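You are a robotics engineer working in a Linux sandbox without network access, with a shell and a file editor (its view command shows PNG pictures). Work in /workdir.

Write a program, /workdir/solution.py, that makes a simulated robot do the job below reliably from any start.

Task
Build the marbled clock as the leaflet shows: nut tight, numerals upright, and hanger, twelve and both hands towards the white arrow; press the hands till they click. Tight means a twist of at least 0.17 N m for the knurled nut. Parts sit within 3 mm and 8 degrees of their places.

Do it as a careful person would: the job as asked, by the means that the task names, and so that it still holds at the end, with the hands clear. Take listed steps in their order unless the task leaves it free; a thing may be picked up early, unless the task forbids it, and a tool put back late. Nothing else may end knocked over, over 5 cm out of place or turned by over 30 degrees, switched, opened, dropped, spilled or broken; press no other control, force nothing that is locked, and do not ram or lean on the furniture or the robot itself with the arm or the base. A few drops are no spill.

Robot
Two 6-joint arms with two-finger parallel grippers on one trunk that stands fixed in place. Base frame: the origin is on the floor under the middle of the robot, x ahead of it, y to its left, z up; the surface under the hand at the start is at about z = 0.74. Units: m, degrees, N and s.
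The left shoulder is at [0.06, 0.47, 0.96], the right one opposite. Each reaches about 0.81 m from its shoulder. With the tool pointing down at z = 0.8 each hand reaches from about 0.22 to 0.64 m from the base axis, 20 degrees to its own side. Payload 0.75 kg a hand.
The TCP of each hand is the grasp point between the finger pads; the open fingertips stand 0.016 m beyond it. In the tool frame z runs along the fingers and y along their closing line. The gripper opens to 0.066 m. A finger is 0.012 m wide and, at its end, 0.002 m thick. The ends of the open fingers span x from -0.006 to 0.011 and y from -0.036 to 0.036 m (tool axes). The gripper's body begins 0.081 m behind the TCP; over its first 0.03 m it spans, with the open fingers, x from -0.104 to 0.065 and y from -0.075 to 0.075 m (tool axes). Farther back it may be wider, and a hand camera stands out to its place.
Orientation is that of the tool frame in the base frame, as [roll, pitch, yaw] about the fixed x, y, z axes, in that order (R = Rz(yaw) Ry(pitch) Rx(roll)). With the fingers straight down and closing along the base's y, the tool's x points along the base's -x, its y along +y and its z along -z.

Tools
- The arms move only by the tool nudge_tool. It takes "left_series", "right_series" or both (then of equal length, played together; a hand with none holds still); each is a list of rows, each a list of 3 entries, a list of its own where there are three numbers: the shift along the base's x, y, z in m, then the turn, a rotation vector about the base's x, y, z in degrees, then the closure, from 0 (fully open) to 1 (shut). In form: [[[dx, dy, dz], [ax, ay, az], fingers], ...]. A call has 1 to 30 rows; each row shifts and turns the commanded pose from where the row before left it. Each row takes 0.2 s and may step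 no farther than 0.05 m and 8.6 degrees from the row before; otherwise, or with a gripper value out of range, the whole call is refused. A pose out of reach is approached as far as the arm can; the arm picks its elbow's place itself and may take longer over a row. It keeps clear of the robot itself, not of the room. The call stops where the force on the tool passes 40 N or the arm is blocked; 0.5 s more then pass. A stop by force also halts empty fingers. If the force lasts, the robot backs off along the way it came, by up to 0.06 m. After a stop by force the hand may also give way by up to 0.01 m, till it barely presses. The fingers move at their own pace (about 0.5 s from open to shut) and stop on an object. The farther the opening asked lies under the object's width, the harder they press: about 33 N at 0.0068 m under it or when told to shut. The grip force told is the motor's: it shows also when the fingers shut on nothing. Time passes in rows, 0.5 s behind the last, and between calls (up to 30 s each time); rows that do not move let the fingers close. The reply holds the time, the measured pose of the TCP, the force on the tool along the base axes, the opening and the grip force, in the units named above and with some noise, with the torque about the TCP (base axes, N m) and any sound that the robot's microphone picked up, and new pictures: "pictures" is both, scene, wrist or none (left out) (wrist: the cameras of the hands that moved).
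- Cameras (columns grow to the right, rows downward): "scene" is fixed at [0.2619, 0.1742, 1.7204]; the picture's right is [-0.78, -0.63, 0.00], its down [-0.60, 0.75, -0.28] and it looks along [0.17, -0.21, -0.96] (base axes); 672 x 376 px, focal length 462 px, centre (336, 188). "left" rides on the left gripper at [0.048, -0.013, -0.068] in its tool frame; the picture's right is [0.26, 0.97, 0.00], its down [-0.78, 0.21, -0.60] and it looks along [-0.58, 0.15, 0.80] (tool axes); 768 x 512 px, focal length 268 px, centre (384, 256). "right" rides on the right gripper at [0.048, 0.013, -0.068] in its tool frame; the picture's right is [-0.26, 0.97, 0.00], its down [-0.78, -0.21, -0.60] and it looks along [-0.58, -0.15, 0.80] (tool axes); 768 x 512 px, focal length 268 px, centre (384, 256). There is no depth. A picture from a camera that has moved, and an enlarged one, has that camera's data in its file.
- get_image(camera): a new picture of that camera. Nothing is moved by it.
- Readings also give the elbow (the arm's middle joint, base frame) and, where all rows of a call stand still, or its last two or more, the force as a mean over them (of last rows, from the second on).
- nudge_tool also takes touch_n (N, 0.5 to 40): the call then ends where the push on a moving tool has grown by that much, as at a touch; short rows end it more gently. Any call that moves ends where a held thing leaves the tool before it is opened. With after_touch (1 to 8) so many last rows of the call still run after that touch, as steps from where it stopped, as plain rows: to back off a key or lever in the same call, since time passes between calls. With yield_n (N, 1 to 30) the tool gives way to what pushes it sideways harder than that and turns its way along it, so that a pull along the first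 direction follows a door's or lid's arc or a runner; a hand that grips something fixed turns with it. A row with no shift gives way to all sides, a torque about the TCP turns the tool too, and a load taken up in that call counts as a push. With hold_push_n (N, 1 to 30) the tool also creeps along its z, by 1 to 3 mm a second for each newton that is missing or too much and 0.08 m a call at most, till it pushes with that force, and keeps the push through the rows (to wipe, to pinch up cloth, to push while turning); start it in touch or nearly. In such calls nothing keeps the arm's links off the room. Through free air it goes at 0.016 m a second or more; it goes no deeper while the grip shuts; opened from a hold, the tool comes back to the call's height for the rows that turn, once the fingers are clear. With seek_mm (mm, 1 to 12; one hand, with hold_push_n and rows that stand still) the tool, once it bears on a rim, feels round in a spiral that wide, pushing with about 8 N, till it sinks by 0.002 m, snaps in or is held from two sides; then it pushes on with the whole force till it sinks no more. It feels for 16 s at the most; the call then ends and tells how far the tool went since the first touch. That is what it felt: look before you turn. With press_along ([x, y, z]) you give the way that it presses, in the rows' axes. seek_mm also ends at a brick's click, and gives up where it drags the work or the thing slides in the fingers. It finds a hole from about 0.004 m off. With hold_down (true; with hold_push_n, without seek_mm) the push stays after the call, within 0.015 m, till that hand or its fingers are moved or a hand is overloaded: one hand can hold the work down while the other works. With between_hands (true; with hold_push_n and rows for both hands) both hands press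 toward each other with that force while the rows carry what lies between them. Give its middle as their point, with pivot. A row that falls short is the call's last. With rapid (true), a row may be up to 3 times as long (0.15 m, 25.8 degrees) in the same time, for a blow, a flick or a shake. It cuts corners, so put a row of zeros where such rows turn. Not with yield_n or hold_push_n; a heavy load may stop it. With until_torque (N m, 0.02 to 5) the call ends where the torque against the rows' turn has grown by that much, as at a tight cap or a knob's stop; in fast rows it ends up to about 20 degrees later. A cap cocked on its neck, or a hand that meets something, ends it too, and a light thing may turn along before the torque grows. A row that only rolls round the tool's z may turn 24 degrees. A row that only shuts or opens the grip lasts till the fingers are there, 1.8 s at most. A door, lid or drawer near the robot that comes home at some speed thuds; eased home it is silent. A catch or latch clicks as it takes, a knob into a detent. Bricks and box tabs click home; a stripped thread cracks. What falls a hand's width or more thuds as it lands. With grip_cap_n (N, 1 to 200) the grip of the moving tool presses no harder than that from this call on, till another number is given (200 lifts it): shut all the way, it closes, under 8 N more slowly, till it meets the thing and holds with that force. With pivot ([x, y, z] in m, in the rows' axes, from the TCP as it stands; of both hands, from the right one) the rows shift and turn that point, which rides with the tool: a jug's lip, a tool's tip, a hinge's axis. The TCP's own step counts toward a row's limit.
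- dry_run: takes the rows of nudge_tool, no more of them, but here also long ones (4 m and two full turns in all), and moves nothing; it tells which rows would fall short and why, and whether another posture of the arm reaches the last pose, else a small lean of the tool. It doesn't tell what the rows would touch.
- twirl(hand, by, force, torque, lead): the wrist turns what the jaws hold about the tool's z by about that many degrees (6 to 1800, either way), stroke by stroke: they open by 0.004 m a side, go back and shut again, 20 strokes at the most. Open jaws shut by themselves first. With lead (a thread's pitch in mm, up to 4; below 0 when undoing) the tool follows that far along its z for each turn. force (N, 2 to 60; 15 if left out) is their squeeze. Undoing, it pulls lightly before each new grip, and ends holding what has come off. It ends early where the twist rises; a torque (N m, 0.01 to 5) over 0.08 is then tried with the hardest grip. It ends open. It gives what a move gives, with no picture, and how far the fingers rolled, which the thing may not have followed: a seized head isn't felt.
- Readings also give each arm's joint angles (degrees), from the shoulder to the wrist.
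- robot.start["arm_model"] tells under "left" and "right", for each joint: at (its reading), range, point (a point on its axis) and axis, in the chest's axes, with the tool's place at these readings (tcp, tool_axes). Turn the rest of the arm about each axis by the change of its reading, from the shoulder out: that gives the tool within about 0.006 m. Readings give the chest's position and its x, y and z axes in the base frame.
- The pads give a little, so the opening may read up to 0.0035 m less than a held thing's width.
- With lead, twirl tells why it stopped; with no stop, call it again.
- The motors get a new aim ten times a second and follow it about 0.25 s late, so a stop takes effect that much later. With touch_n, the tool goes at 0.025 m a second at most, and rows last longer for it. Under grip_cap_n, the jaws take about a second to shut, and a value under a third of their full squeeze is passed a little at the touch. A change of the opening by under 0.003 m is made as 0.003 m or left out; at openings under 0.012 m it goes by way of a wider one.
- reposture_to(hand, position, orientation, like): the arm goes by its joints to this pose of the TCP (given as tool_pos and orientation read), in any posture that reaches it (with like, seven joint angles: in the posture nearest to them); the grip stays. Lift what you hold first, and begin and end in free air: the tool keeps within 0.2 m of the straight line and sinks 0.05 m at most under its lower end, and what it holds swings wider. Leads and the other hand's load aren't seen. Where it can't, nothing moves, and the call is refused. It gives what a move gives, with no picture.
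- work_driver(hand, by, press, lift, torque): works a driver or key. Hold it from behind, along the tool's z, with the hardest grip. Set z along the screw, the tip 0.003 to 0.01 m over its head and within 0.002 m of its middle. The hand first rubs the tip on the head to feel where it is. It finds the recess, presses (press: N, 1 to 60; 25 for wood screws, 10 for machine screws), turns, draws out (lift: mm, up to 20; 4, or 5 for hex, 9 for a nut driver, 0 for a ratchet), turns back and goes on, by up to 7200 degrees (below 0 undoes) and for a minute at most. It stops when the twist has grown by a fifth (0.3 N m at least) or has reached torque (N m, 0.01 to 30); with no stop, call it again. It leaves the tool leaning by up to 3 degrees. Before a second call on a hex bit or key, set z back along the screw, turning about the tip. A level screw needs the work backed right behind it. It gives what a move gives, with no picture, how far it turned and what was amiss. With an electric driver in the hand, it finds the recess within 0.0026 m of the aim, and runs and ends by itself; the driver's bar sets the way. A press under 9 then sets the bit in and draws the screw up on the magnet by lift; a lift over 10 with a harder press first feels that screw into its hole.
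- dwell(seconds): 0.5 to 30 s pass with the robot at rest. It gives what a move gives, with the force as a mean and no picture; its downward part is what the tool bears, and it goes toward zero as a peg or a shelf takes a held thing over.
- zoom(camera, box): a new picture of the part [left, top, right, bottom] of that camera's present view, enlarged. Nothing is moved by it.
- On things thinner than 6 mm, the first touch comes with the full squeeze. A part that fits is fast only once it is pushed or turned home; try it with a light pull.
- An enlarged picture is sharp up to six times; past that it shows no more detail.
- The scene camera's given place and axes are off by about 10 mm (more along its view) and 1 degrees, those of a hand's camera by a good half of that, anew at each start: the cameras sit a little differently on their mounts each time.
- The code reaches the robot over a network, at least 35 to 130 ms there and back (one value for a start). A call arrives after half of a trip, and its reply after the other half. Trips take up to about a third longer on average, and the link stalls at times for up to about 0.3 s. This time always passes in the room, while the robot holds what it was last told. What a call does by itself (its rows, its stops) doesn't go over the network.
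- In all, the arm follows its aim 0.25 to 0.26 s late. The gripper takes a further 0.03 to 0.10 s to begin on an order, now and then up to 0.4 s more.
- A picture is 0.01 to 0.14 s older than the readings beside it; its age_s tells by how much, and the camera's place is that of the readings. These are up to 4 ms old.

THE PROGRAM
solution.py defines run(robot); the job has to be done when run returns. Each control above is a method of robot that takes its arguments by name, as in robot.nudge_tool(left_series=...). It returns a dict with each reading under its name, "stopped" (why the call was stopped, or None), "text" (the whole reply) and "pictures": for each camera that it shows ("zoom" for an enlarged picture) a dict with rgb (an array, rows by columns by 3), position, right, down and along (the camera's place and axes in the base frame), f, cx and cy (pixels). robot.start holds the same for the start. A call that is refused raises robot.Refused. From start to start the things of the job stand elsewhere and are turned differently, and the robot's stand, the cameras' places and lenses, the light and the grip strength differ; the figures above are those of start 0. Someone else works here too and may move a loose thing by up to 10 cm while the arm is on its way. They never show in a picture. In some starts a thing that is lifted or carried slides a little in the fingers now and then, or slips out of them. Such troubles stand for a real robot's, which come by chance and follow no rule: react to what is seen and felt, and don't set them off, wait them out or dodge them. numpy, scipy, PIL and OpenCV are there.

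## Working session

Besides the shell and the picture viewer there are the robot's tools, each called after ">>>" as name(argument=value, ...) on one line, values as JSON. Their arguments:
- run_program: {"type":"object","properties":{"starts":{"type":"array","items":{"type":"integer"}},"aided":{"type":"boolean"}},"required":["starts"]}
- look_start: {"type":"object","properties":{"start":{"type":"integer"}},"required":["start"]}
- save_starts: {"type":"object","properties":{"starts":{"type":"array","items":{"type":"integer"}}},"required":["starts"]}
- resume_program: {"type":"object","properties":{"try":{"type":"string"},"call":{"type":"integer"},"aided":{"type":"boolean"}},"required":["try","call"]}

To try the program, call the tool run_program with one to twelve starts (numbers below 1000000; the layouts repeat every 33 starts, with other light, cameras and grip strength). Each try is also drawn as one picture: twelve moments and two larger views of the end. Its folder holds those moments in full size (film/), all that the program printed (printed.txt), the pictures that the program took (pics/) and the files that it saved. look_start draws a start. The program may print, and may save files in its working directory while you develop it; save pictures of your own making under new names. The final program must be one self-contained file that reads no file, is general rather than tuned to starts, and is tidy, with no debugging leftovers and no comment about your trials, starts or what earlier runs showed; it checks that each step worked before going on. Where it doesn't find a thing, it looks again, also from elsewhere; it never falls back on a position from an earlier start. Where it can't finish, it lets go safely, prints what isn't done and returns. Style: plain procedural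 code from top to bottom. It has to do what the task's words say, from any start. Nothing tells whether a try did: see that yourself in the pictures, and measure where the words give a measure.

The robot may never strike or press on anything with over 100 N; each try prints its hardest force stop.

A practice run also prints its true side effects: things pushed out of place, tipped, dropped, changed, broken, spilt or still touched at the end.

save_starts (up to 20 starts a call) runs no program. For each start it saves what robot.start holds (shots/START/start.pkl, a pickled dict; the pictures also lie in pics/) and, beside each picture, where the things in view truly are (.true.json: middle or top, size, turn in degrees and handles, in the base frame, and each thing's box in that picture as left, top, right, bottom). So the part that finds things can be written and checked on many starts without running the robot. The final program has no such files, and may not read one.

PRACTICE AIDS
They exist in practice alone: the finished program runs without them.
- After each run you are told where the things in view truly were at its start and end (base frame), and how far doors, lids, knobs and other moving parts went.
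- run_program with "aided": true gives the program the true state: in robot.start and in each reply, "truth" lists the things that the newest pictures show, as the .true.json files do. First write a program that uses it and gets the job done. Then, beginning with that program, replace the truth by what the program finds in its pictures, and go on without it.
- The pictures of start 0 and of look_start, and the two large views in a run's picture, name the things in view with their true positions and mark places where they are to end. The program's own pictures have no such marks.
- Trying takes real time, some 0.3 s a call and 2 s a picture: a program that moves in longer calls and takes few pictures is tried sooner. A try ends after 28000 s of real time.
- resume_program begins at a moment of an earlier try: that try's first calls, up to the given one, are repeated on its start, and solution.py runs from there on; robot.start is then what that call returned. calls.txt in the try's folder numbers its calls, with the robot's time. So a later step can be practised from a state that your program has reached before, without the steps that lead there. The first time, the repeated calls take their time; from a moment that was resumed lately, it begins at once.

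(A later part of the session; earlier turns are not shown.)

```bash
cd /workdir && cat src/p3_calib.py src/p9a_handle.py
```

```text
# ---------------------------------------------------------------- pictures

def camera_pose(picture):
    """The camera's pose in the base frame, as the picture gives it."""
    axes = np.array([picture['right'], picture['down'], picture['along']]).T
    return frame(Rotation.from_matrix(axes).as_matrix(), np.array(picture['position']) * 1000)


def project(view, points, camera=None):
    """The pixels (whole numbers at their middles) at which a view shows some points."""
    X = apply(inverse(view['camera'] if camera is None else camera), points)
    return X[..., :2] / np.maximum(X[..., 2:], 5.0) * view['f'] + view['centre']


def on_level(view, pixels, z):
    """The points at height z that a view shows at some pixels."""
    pixels = (np.asarray(pixels, float) - view['centre']) / view['f']
    rays = np.concatenate([pixels, np.ones_like(pixels[..., :1])], -1) @ view['camera'][:3, :3].T
    eye = view['camera'][:3, 3]
    return eye + rays * (z - eye[2]) / np.minimum(rays[..., 2:], -0.05)


def sample(image, pixels, outside=0):
    """An image's values at rows of pixels."""
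    pixels = np.asarray(pixels, np.float32)
    flat = pixels.reshape(-1, pixels.shape[-2], 2)
    values = cv2.remap(image, flat[..., 0], flat[..., 1], cv2.INTER_LINEAR, borderValue=(outside,) * 3)
    return values.reshape(pixels.shape[:-1] + image.shape[2:])


def blur(image, sigma):
    return cv2.GaussianBlur(image, (0, 0), sigma)


def paint(mask, pixels, value=1):
    """Fills the convex hull of some pixels."""
    corners = np.round(np.clip(pixels, -20000, 20000) * 16).astype(np.int32)
    cv2.fillConvexPoly(mask, cv2.convexHull(corners), value, shift=4)


def grown(mask, radius):
    disc = cv2.getStructuringElement(cv2.MORPH_ELLIPSE, (2 * radius + 1, 2 * radius + 1))
    return cv2.dilate(mask.astype(np.uint8), disc) > 0


def make_view(picture, camera, gains=1.0):
    return {'rgb': np.minimum(picture['rgb'] * gains, 255).astype(np.float32), 'f': picture['f'], 'camera': camera,
            'centre': np.array([picture['cx'], picture['cy']]) - 0.5,
            'hidden': np.zeros(picture['rgb'].shape[:2], np.uint8)}


def hide_fingers(view, hand):
    """Marks the part of a hand's view that its own fingers cover."""
    view['hidden'][:] = 0
    for side in (1, -1):
        hull = finger_hull(ARM[hand]['opening'], side, 75)
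        hull[4:] += [[dx, side * dy, 0] for dx in (-3, 3) for dy in (-2, 2)]
        root = (FINGER_ROOT + [0, ARM[hand]['opening'] / 2, 0]) * [1, side, 1]
        for part in (hull, root):
            paint(view['hidden'], project(view, part, ARM[hand]['mount']))
    view['hidden'] = grown(view['hidden'], int(view['f'] / 110)).astype(np.uint8)


def snap(hand, box=None):
    """A new picture of a hand's camera, or an enlarged part of one, placed by the arm's calibration."""
    arm = ARM[hand]
    if box is None:
        reply = STATE['robot'].get_image(camera=hand)
    else:
        reply = STATE['robot'].zoom(camera=hand, box=box)
    picture = reply['pictures'][hand if box is None else 'zoom']
    arm['q'] = backward(hand, camera_pose(picture) @ inverse(arm['given_mount']))
    view = make_view(picture, tool(hand) @ arm['mount'], arm['gains'])
    view.update(hand=hand, q=arm['q'], held=arm['holds'])
    hide_fingers(view, hand)
    keep(view, reply)  #DEV
    return view


def ramp(x, zero, one):
    return np.clip((x - zero) / (one - zero), 0, 1)


def chroma(rgb):
    """The logarithms of red and of blue over green; shade doesn't change them."""
    logs = np.log(rgb + 8)
    return logs[..., 0] - logs[..., 1], logs[..., 2] - logs[..., 1]


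def greenness(rgb):
    """1 on the board, 0 on whatever is grey, brown or blue."""
    red, blue = chroma(rgb)
    return ramp(red + blue, -0.14, -0.26) * ramp(red, 0.05, 0.0) * ramp(blue, -0.02, -0.07)


def blueness(rgb):
    return np.clip(((rgb[..., 2] - rgb[..., 0]) / (rgb.sum(-1) + 30) - 0.04) / 0.04, 0, 1) * (rgb[..., 2] > rgb[..., 1])


def darkness(rgb):
    return np.clip((105 - rgb.max(-1)) / 30, 0, 1)


# ---------------------------------------------------------------- fitting models to pictures

def solve_pose(misfit, x, prior, scale, rounds=3):
    """Robust Gauss-Newton steps for a small vector with a prior about zero.

    Gives the vector and the information that the misfits hold about it.
    """
    for _ in range(rounds):
        r = misfit(x)
        J = np.array([(misfit(x + 0.02 * e) - r) / 0.02 for e in np.eye(len(x))]).T
        weights = 1 / (1 + (r / scale) ** 2) / (2 * scale) ** 2
        information = J.T @ (J * weights[:, None])
        x = x - np.linalg.solve(information + prior, J.T @ (r * weights) + prior @ x)
    return x, information


def match_regions(image, known, pixels_for, wanted, x, prior, sigmas):
    """Shifts a model until a 0..1 image has the wanted values at its points, from blurred to sharp."""
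    for sigma in sigmas:
        weight = blur(known.astype(np.float32), sigma)
        soft = blur((image * known).astype(np.float32), sigma) / np.maximum(weight, 0.02)
        for _ in range(3):
            seen = sample(weight, pixels_for(x)) > 0.6
            x, _ = solve_pose(lambda v: (sample(soft, pixels_for(v)) - wanted(sigma, x))[seen], x, prior, 0.3, 1)
    return x


def search_edges(view, pixels, normals, reach, image=None):
    """Looks along the normals for the strongest edge, or for the steepest fall of a 0..1 image.

    Gives the edges' pixels and which of them were found.
    """
    offsets = np.arange(-reach - 2.5, reach + 2.6, 0.5)
    lines = pixels[:, None] + offsets[:, None] * normals[:, None]
    if image is None:
        strength = norm(ndimage.gaussian_filter1d(sample(view['rgb'], lines), 1.0, axis=1, order=1)) / 4
    else:
        strength = -ndimage.gaussian_filter1d(sample(image, lines), 1.6, axis=1, order=1) / 0.05
    strength *= 1 - 0.3 * (offsets / offsets[0]) ** 2
    strength[sample(view['hidden'], lines, 1) > 0] = 0
    strength[:, :4] = strength[:, -4:] = 0
    best = np.clip(strength.argmax(1), 1, len(offsets) - 2)
    a, b, c = (strength[np.arange(len(best)), best + k] for k in (-1, 0, 1))
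    offset = offsets[best] + 0.25 * np.clip((a - c) / np.minimum(a - 2 * b + c, -1e-6), -2, 2)
    return pixels + offset[:, None] * normals, (b > 1) & (a > 0) & (c > 0)


def outline(view, hulls, camera, spacing=3.0):
    """Points on the outline of some convex bodies as a camera sees them, and the outward normals there."""
    shadows = [project(view, hull, camera).astype(np.float32) for hull in hulls]
    orders = [cv2.convexHull(shadow, returnPoints=False).ravel() for shadow in shadows]
    points, normals = [], []
    for hull, shadow, order in zip(hulls, shadows, orders):
        closed = np.r_[order, order[0]]
        sides = np.diff(shadow[closed], axis=0)
        ends = np.r_[0, np.cumsum(norm(sides) + 1e-6)]
        along = np.arange(spacing / 2, ends[-1], max(spacing, ends[-1] / 150))
        k = np.searchsorted(ends, along) - 1
        t = ((along - ends[k]) / (ends[k + 1] - ends[k]))[:, None]
        X = hull[closed[k]] * (1 - t) + hull[closed[k + 1]] * t
        n = np.c_[sides[k, 1], -sides[k, 0]] / (norm(sides[k])[:, None] + 1e-6)
        beside = project(view, X, camera) + 1.5 * n
        free = np.ones(len(X), bool)
        for other, other_order in zip(shadows, orders):
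            if other is not shadow:
                corners = other[other_order]
                e = np.roll(corners, -1, 0) - corners
                out = ((beside[:, None] - corners) * np.c_[e[:, 1], -e[:, 0]]).sum(-1) / (norm(e) + 1e-6)
                free &= out.max(1) > 0.5
        points.append(X[free])
        normals.append(n[free])
    return np.vstack(points), np.vstack(normals)


# ---------------------------------------------------------------- the board and the arms' calibration

TABLE, BOARD, RACK_TOP, POST_TOP, SHAFT_TOP = 740.0, 752.0, 762.1, 773.1, 807.0
FACE_RADIUS, FACE_THICKNESS, FACE_TOP, SOCKET_RADIUS, SOCKET_HALF = 80.0, 8.0, 782.0, 62.0, 4.2


def rim(corners, spacing, hole=False):
    """Points along the upper edge of a level polygon, each with the direction of the open side."""
    points, outward = [], []
    for a, b in zip(corners, np.roll(corners, -1, 0)):
        count = max(1, int(norm(b - a) / spacing))
        for t in (np.arange(count) + 1) / (count + 1):
            points.append(a + (b - a) * t)
            outward.append(np.cross(b - a, [0, 0, -1 if hole else 1]) / norm(b - a))
    return np.hstack([points, outward])


def round_rim(radius, z, count, x=0.0, y=0.0, hole=False):
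    return np.hstack([ring(radius, z, count, x, y), ring(-1 if hole else 1, 0, count)])


BOARD_RIM = rim(rectangle(-159.5, 159.5, -299.5, 299.5, BOARD), 9)
RACK_RIMS = np.vstack(
    [rim(rectangle(6, 34, -283, -123, RACK_TOP), 6)]
    + [rim(rectangle(15.3, 24.7, -144.7 - 42 * i, -135.3 - 42 * i, RACK_TOP), 3, True) for i in range(4)])
CRADLE_RIMS = np.vstack(
    [[p for p in rim(rectangle(-45, 45, -45, 45, 764.5), 4) if abs(p[:2]).min() < 34]]
    + [round_rim(8, POST_TOP, 16, x, y) for x in (-46.7, 46.7) for y in (-46.7, 46.7)])
FACE_RIM = round_rim(FACE_RADIUS, 0, 120)
SOCKET_RIMS = np.vstack([rim(apply(turn(2, a) @ shift(SOCKET_RADIUS, 0, 0), rectangle(
    -SOCKET_HALF, SOCKET_HALF, -SOCKET_HALF, SOCKET_HALF, 0)), 2, True) for a in (0, 90, 180, 270)])

# The spread of an arm's errors: stand, joints, tool, and the rest that changes from pose to pose.
ERROR_SPREAD = np.array([25] * 2 + [5] + [0.3] * 3 + [2.5] * 6 + [0.7] * 3 + [0.6] * 3 + [0.5] * 3 + [0.15] * 3)


def moved_rims(rims, T):
    return np.hstack([apply(T, rims[:, :3]), rims[:, 3:] @ T[:3, :3].T])


def rim_normals(view, rims, camera):
    ahead = rims[:, :3] + 0.1 * np.cross(rims[:, 3:], [0, 0, 1])
    along = project(view, ahead, camera) - project(view, rims[:, :3], camera)
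    return np.c_[along[:, 1], -along[:, 0]] / (norm(along)[:, None] + 1e-9)


def rim_edges(view, rims, camera, reach, image=None):
    """Finds the rims that a camera sees clear of their own side walls: points, pixels and normals."""
    X, outward = rims[:, :3], rims[:, 3:]
    pixels, normals = project(view, X, camera), rim_normals(view, rims, camera)
    sight = camera[:3, 3] - X
    wall = (sight * outward).sum(1) / sight[:, 2] ** 2 * 8 * view['f']
    edges, found = search_edges(view, pixels, normals, reach, image)
    found &= ((wall < 0) | (wall > reach + 2.5) | (image is not None)) & (sight @ camera[:3, 2] < -20)
    return X[found], edges[found], normals[found]


def fixed_edges(view, camera, reach):
    """Finds the edges whose places on the board are known at this stage."""
    fixtures = RACK_RIMS if STATE['face_on'] else np.vstack([RACK_RIMS, CRADLE_RIMS])
    found = (rim_edges(view, BOARD_RIM, camera, reach, (view['rgb'][..., 1] - view['rgb'][..., 0]) / 30),
             rim_edges(view, fixtures, camera, reach))
    return [np.vstack(both) for both in zip(*found)]


def match_board(view, camera_for, prior, sigmas):
    """Lays the board roughly over the green of a picture."""
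    xs, ys = np.arange(-220, 221, 8.0), np.arange(-360, 361, 8.0)
    X = np.stack(np.broadcast_arrays(xs[:, None], ys[None, :], BOARD), -1)
    x, y = X[..., 0], X[..., 1]
    green = (abs(x) < 160) & (abs(y) < 300) & (np.maximum(abs(x), abs(y)) > 48)
    green &= (abs(x - 20) > 14) | (abs(y + 203) > 80)
    known = (view['hidden'] == 0) & (darkness(view['rgb']) < 0.5)

    def wanted(sigma, v):
        eye = camera_for(v)[:3, 3]
        face = eye + (np.array([0, 205, 786]) - eye) * (eye[2] - BOARD) / (eye[2] - 786)
        model = green & (np.hypot(x - face[0], y - face[1]) > FACE_RADIUS * (eye[2] - BOARD) / (eye[2] - 786))
        return blur(model.astype(np.float32), sigma * (eye[2] - BOARD) / view['f'] / 8)

    return match_regions(greenness(view['rgb']), known, lambda v: project(view, X, camera_for(v)), wanted,
                         np.zeros(len(prior)), prior, sigmas)


def find_board(pictures):
    """Places the green board roughly, from what all cameras show of the table."""
    xs, ys = np.arange(0, 900, 10.0), np.arange(-700, 800, 10.0)
    X = vector(xs[None, :], ys[:, None], BOARD)
    votes = np.zeros(X.shape[:2], np.float32)
    for camera, picture in pictures.items():
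        view = make_view(picture, camera_pose(picture))
        rgb = blur(view['rgb'], 1.5)
        vote = (2 * greenness(rgb) - 1) * (1 - darkness(rgb)) * (1 - blueness(rgb))
        votes += sample(vote, project(view, X)) * (1.0 if camera == 'scene' else 0.3)
    choices = []
    for angle in np.arange(-20, 21, 1.0):
        x, y, _ = np.moveaxis(apply(turn(2, -angle), X[35:116, 15:76] - X[75, 45]), -1, 0)
        beyond = np.maximum(abs(x) - 160, abs(y) - 300)
        pattern = np.clip(-beyond / 10, -1, 1) * (beyond < 50)
        scores = cv2.filter2D(votes, -1, pattern.astype(np.float32), borderType=cv2.BORDER_CONSTANT)
        choices.append((scores.max(), angle, X.reshape(-1, 3)[scores.argmax()]))
    score, angle, middle = max(choices, key=lambda choice: choice[0])
    note('board', score, angle, middle)  #DEV
    STATE['board_from_base'] = inverse(shift(*middle[:2], 0) @ turn(2, angle))
    return score > 900


def calibrate_mount(hand):
    """Finds where a hand's camera truly sits, from the outline of the fingers before it."""
    arm = ARM[hand]
    view = snap(hand)
    view['hidden'][:] = 0
    dark = darkness(view['rgb'])
    hulls = [finger_hull(arm['opening'], side) for side in (1, -1)]
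    long_hulls = [finger_hull(arm['opening'], side, 40) for side in (1, -1)]
    model, near = np.zeros(dark.shape, np.float32), np.zeros(dark.shape, np.uint8)
    for hull, long_hull in zip(hulls, long_hulls):
        paint(model, project(view, long_hull, arm['given_mount']))
        paint(near, project(view, hull[:4], arm['given_mount']))
    rows, columns = np.nonzero(grown(near, 45)[::3, ::3])
    pixels = np.c_[columns, rows][None] * 3.0
    rays = np.concatenate([(pixels - view['centre']) / view['f'], np.ones((1, len(rows), 1))], -1)
    X = apply(arm['given_mount'], rays * apply(inverse(arm['given_mount']), TIP)[2])
    prior = np.diag(1 / np.array([6, 6, 6, 0.3, 0.3, 0.3]) ** 2)

    def mount_for(v):
        return arm['given_mount'] @ twist(np.r_[v, np.zeros(6 - len(v))])

    v = match_regions(dark, np.ones(dark.shape, bool), lambda v: project(view, X, mount_for(v)),
                      lambda sigma, v: sample(blur(model, sigma), pixels), np.zeros(3), prior[:3, :3], (20, 10, 4))
    v = np.r_[v, 0, 0, 0]
    for reach in (6, 3, 2):
        points, normals = outline(view, hulls, mount_for(v))
        end = points[:, 2] > -4
        points, normals = points[end], normals[end]
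        edges, found = search_edges(view, project(view, points, mount_for(v)), normals, reach,
                                    -view['rgb'].mean(-1) / 100)

        def misfit(v):
            return ((project(view, points, mount_for(v)) - edges) * normals).sum(1)[found]

        v, _ = solve_pose(misfit, v, prior, reach / 6)
    note('mount', hand, v, found.mean(), np.median(abs(misfit(v))))  #DEV
    if (abs(misfit(v)) < 0.7).sum() < 0.6 * len(points):
        return False
    arm['mount'] = mount_for(v)
    return True


def balance_colours(view):
    """Sets a camera's gains so that the board has its own green and the table is grey."""
    pixels = project(view, vector(np.arange(-150, 151, 6)[None], np.arange(-290, 100, 6)[:, None], BOARD))
    colours = sample(blur(view['rgb'], 1), pixels)
    red, blue = (np.median(c) for c in chroma(colours[greenness(colours) > 0.5]))
    gains = ARM[view['hand']]['gains'] * np.exp([-0.155 - red, 0, -0.17 - blue])
    ARM[view['hand']]['gains'] = gains / gains.min()


def look(hand):
    """Takes a picture and refines the arm's calibration by the board's edges in it."""
    view = snap(hand)
    calibrate(view)
    return view


def board_may_have_slid(distance):
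    """Widens both arms' doubt of where the board lies."""
    for arm in ARM.values():
        arm['P'][:6, :6] += np.diag([distance, distance, 0, 0, 0, distance / 8]) ** 2


def place_camera(view, expected, prior, v, reaches):
    """Shifts a camera till the board's edges lie over those in its view.

    Gives how many edges then agree, their share, the shift and the information about it.
    """
    for reach in reaches:
        X, edges, normals = fixed_edges(view, expected @ twist(v), reach)
        if len(X) < 25:
            return 0, 0.0, v, None

        def misfit(v):
            return ((project(view, X, expected @ twist(v)) - edges) * normals).sum(1)

        v, information = solve_pose(misfit, v, prior, reach / 5)
    good = abs(misfit(v)) < 0.6
    return good.sum(), good.mean(), v, information


def calibrate(view, lost=False):
    """One step of a Kalman filter over an arm's errors; gives whether the picture fitted.

    Where it doesn't, the filter may have lost its way, and is tried again with its first doubts.
    """
    hand, q = view['hand'], view['q']
    arm = ARM[hand]
    fading = np.ones(24)
    fading[18:] = np.exp(-norm((q - arm['seen_at']) / [8, 8, 8, 20, 20, 30]) - 0.1)
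    x = arm['x'] * fading
    P = arm['P'] * np.outer(fading, fading) + np.diag(ERROR_SPREAD ** 2 * (1 - fading ** 2 + 0.5 * lost))

    def offset(x):
        return untwist(inverse(expected) @ tool_at(hand, q, x) @ arm['mount'])

    def jacobian(x):
        return np.array([(offset(x + 0.05 * e) - offset(x)) / 0.05 for e in np.eye(24)]).T

    expected = tool_at(hand, q, x) @ arm['mount']
    J = jacobian(x)
    spread = J @ P @ J.T
    prior = np.linalg.inv(spread)
    doubt = np.sqrt(np.trace(spread[3:, 3:]) + np.trace(spread[:3, :3]) / 9)
    starts = [np.zeros(6)] + [match_board(view, lambda v: expected @ twist(v), prior, sigmas)
                              for sigmas in ((24, 12, 6, 3), (8, 4)) if doubt > 1.2]
    count, share, v, information = max((place_camera(view, expected, prior, v, (8, 5, 3, 2) if doubt > 0.8 else (4, 2.5, 2))
                                        for v in starts), key=lambda fit: fit[0])
    note('calib', hand, count, share, v, v @ prior @ v, doubt, lost)  #DEV
    if share < 0.6 or doubt > 1.5 and (count < 100 or share < 0.7):
        return not lost and calibrate(view, lost=True)
    measured = v + np.linalg.solve(information + 1e-6 * prior, prior @ v)
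    noise = np.linalg.inv(information / 2 + 1e-6 * prior) + np.diag([0.1] * 3 + [0.04] * 3) ** 2
    new = x
    for _ in range(3):
        J = jacobian(new)
        gain = P @ J.T @ np.linalg.inv(J @ P @ J.T + noise)
        new = x + gain @ (measured - offset(new) - J @ (x - new))
    arm['x'], arm['P'], arm['seen_at'] = new, P - gain @ J @ P, q
    arm['errors'] = arm_errors(hand, new)
    view['camera'] = tool_at(hand, q) @ arm['mount']
    return True


def wake_up(robot):
    """Reads the start, finds the board and parks both arms."""
    STATE.clear()
    WORLD.clear()
    STATE.update(robot=robot, face_on=False, board_from_base=np.eye(4), leaflet=(shift(185, 0, TABLE), 330),
                 clicked=set(), random=np.random.default_rng(0))
    for hand in SIDE:
        ARM[hand] = {'x': np.zeros(24), 'P': np.diag(ERROR_SPREAD ** 2), 'seen_at': np.zeros(6), 'asked': WIDEST,
                     'parked': False, 'slack': np.zeros(6), 'lag': np.zeros(6), 'holds': None, 'gains': 1.0}
    read(robot.start)
    for hand, arm in ARM.items():
        assume_command(hand, arm['q'], False)
        arm['given_mount'] = arm['mount'] = inverse(arm['read']) @ camera_pose(robot.start['pictures'][hand])
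        arm['errors'] = arm_errors(hand, arm['x'])
        arm['lens'] = {'f': robot.start['pictures'][hand]['f'], 'centre': np.array([383.5, 255.5])}
    for hand in SIDE:
        park(hand)
    found = find_board(robot.start['pictures']) or find_board(
        {camera: robot.get_image(camera=camera)['pictures'][camera] for camera in ('scene', 'left', 'right')})
    for hand, arm in ARM.items():
        arm['errors'] = arm_errors(hand, arm['x'])
    return found


# ---------------------------------------------------------------- taking and putting

# How far over its seat a part meets the opening that takes it.
ENTRY = {'hanger': 38.5, 'washer': 31.0, 'face': 33.5, 'nut': 20.0, 'hour': 13.5, 'minute': 4.5,
         **dict.fromkeys(PEGS, 7.0)}
FINE = (1.5, 1.0, 0.7, 0.5)


def backed(T, distance):
    """The tool's pose drawn back, half upward and half along the fingers."""
    way = np.array([0, 0, 1]) - T[:3, 2]
    return shift(*way / norm(way) * distance) @ T


def settle(hand, T, tolerance=0.8):
    """Goes to T in free air, and again while the readings show the fingertips off it."""
    for _ in range(4):
        glide(hand, T, 5)
        if norm(miss(hand, T)) < tolerance:
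            break


def relax(hand):
    """Takes back what the command leads the joints by, so that the tool stops pushing."""
    arm = ARM[hand]
    send(hand, [arm['q'] + arm['lag']], False)
    arm['slack'] = np.clip(arm['command'] - arm['lag'] - arm['q'], -SLACK, SLACK)


def holding(hand):
    return ARM[hand]['opening'] > 4.5


def look_again(hand, name):
    """Finds a part from just over the place where it was seen. None if it no longer lies there."""
    view = look(hand)
    if name == 'face':
        return fit_face(view, WORLD[name], [3, 3, 1, 1, 1, 3])
    views, spread = [zoom_on(hand, np.vstack(bodies_at(name, WORLD[name])))], [3, 3, 1, 1.5, 1.5, 4]
    rough, outline_share = fit_part(name, views, WORLD[name], spread, (4, 2.5, 1.5), [colour_mask(views[0], name)])
    T, share = max((fit_part(name, views, WORLD[name], spread, FINE, start=start) for start in (rough, WORLD[name])),
                   key=lambda fit: fit[1])
    note('again', name, untwist(inverse(WORLD[name]) @ T), outline_share, share)  #DEV
    return T if share + 0.5 * outline_share > 0.6 else None


def measure_held(hand):
    """Finds how the part sits between the fingers. Gives whether that could be seen."""
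    arm = ARM[hand]
    name = arm['holds']
    DEV['tag'] = 'held_' + name  #DEV
    if name == 'face':
        T = fit_face(snap(hand), tool(hand) @ arm['grip'], [3, 3, 3, 4, 4, 3])
    else:
        views = [zoom_on(hand, apply(tool(hand) @ arm['grip'], 1.15 * np.vstack(PARTS[name]['bodies'])))]
        guess, closing = tool(hand) @ arm['grip'], tool(hand)[:3, 1]
        across = np.cross(closing, guess[:3, 2]) / norm(np.cross(closing, guess[:3, 2]))
        axes, spread = frame(np.c_[across, closing, np.cross(across, closing)]), [2.5, 0.5, 2.5, 1.5, 8, 10]
        rough, _ = fit_part(name, views, guess, spread, (5, 4, 2.5, 1.5), [colour_mask(views[0], name)], axes)
        T, share = max((fit_part(name, views, guess, spread, FINE, None, axes, start) for start in (rough, guess)),
                       key=lambda fit: fit[1])
        T, match = read_numeral(name, views, T) if name in PEGS else (T, 1.0)
        note('held', name, untwist(inverse(guess) @ T), 'outline', _, 'share', share, 'match', match, 'opening', arm['opening'])  #DEV
        T = T if share > 0.4 and match > 0.8 else None
    if T is not None:
        arm['grip'] = inverse(tool(hand)) @ T
    return T is not None


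def let_go(hand):
    """Opens the fingers, draws them off and gives where the part was."""
    arm = ARM[hand]
    place = (tool(hand) @ arm['grip'])[:3, 3]
    relax(hand)
    set_opening(hand, widths(arm['holds'])[1], False)
    way = raised if arm['holds'] == 'face' else backed
    arm['holds'] = None
    glide(hand, way(tool(hand), 10), 3, False)
    glide(hand, raised(aim(hand), 20))
    return place


def pick(hand, name, G):
    """Takes a part by a grasp and lifts it. Gives whether the fingers hold it."""
    arm = ARM[hand]
    use(hand)
    arm['asked'] = widths(name)[1]
    travel(hand, backed(WORLD[name] @ G, 28))
    DEV['tag'] = 'pick_' + name  #DEV
    P = look_again(hand, name)
    del WORLD[name]
    if P is None:
        return False
    T = P @ G
    if name == 'face':
        settle(hand, raised(T, 7))
        trim(hand, raised(T, 7), 0.4)
    else:
        settle(hand, backed(T, 14), 1.2)
        settle(hand, backed(T, 5))
    glide(hand, T, 2, False)
    grip = inverse(tool(hand)) @ P
    arm.update(holds=name, grip=frame(inverse(G)[:3, :3], [grip[0, 3], inverse(G)[1, 3], grip[2, 3]]))
    m = miss(hand, T)  #DEV
    set_opening(hand, 0, False, grip_cap_n=10 if name == 'washer' else 200)
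    note('picked', name, 'miss', m, 'opening', arm['opening'], 'q', arm['q'])  #DEV
    if holding(hand):
        glide(hand, raised(aim(hand), 8), 2, False)
        glide(hand, raised(aim(hand), 24), 5)
    if not holding(hand):
        let_go(hand)
    return arm['holds'] is not None


def carry(hand, pose):
    """Brings the held part to a pose in free air. Gives whether it is still held there."""
    arm = ARM[hand]
    height = TRAVEL_HEIGHT + 30 * (PARTS[arm['holds']]['kind'] == 'pointer')
    for _ in range(3):
        if not travel(hand, pose @ inverse(arm['grip']), height)['stopped'] or not holding(hand):
            break
    return holding(hand)


def set_down(hand, pose, measured):
    """Lowers the held part till it touches the board at a pose."""
    arm = ARM[hand]
    if not carry(hand, raised(pose, 22)):
        return
    look(hand)
    if measured:
        measure_held(hand)
    T = pose @ inverse(arm['grip'])
    settle(hand, raised(T, 6), 1.5)
    glide(hand, raised(T, -1.5), 2, False)


def lower(hand, seat, pitch):
    """Lowers the held part to its seat, steering by the readings. Gives whether it got there.

    Where the part is held up, it is slid about in a spiral of that pitch under a light push.
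    """
    name, lead, stuck = ARM[hand]['holds'], np.zeros(2), 0
    height = ENTRY[name] + 8
    while stuck < 16:
        aside = turn(2, 137.5 * stuck)[:3, 0] * pitch * np.sqrt(stuck)
        T = shift(*aside) @ seat @ turn(2, 3 * np.sin(2.1 * stuck) * (name in PEGS)) @ inverse(ARM[hand]['grip'])
        glide(hand, shift(*lead, max(height - 4.5, -3)) @ T, 2.5, False)
        error = miss(hand, T)
        sunk, height = height + error[2], -error[2]
        note('lower', stuck, 'height', height, 'off', aside[:2] - error[:2], 'lead', lead, 'F', ARM[hand]['force'])  #DEV
        if not holding(hand):
            return False
        if height < 1.5 or sunk < 1 and height < 3.4:
            return True
        lead = np.clip(lead + 0.7 * error[:2], -5, 5)
        stuck += sunk < 1
    return False


def point_along(hand, seat):
    """Turns the held part about its hole till it points the way of its seat. Gives whether it does."""
    for _ in range(4):
        relax(hand)
        if not measure_held(hand):
            return False
        T = tool(hand) @ ARM[hand]['grip']
        error = wrap(bearing(seat[:3, 0]) - bearing(T[:3, 0]))
        note('point', error, T[:3, 3], slope(T[:3, 2]))  #DEV
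        if abs(error) < 1.5:
            break
        glide(hand, shift(*T[:3, 3]) @ turn(2, error) @ shift(*-T[:3, 3]) @ aim(hand), 2, False)
    return abs(error) < 3


def follow_face(view):
    """Refits the face on the clock. Gives how far above its true height it appears."""
    T = fit_face(view, WORLD['face'], [1.5, 1.5, 1, 0.3, 0.3, 3])
    if T is None:
        return 0.0
    WORLD['face'] = shift(*T[:2, 3], FACE_TOP) @ turn(2, bearing(T[:3, 0]))
    return T[2, 3] - FACE_TOP


def put_on(hand, name, seat):
    """Brings the held part on to its seat on the clock. Gives False if it must be taken anew for that."""
    arm = ARM[hand]
    entry, pitch = ENTRY[name]
    ahead = (seat @ inverse(arm['grip']))[:2, 0]
    if not carry(hand, shift(*ahead * -27 * (name in PEGS), entry + 10) @ seat):
        return True
    DEV['tag'] = 'over_' + name  #DEV
    view = look(hand)
    offset = follow_face(view) if STATE['face_on'] else 0.0
    if not measure_held(hand):
        return not holding(hand)
    seat, cost = best_target(hand, name, seats(name), abs(seats(name) - seat)[:, :3, :3].max((1, 2)) * 10)
    if not np.isfinite(cost):
        return False
    down = lower(hand, raised(seat, offset), entry, pitch)
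    if down and name in ('hanger', 'hour', 'minute') and point_along(hand, seat) and name != 'hanger':
        press(hand)
    board_may_have_slid(1.0)
    return True


def move(name, aside, doubt):
    """Takes a part and puts it on its seat, or down again where it can be taken better. Gives where it was let go."""
    origin = WORLD[name]
    hand, G, true, S, onward = plan(name, aside, doubt)
    if hand is None or not pick(hand, name, G):
        WORLD.pop(name, None)
        return apply(origin, PARTS[name]['core'])
    measured = true and measure_held(hand)
    seat, direct = best_target(hand, name, seats(name))
    stage, staged = best_target(hand, name, S, onward)
    note('targets', name, 'direct', direct, 'staged', staged, measured)  #DEV
    if aside or not measured or direct > staged or not put_on(hand, name, seat):
        stage, staged = best_target(hand, name, S, onward)
        set_down(hand, stage if np.isfinite(staged) else origin, measured)
    return let_go(hand)
```

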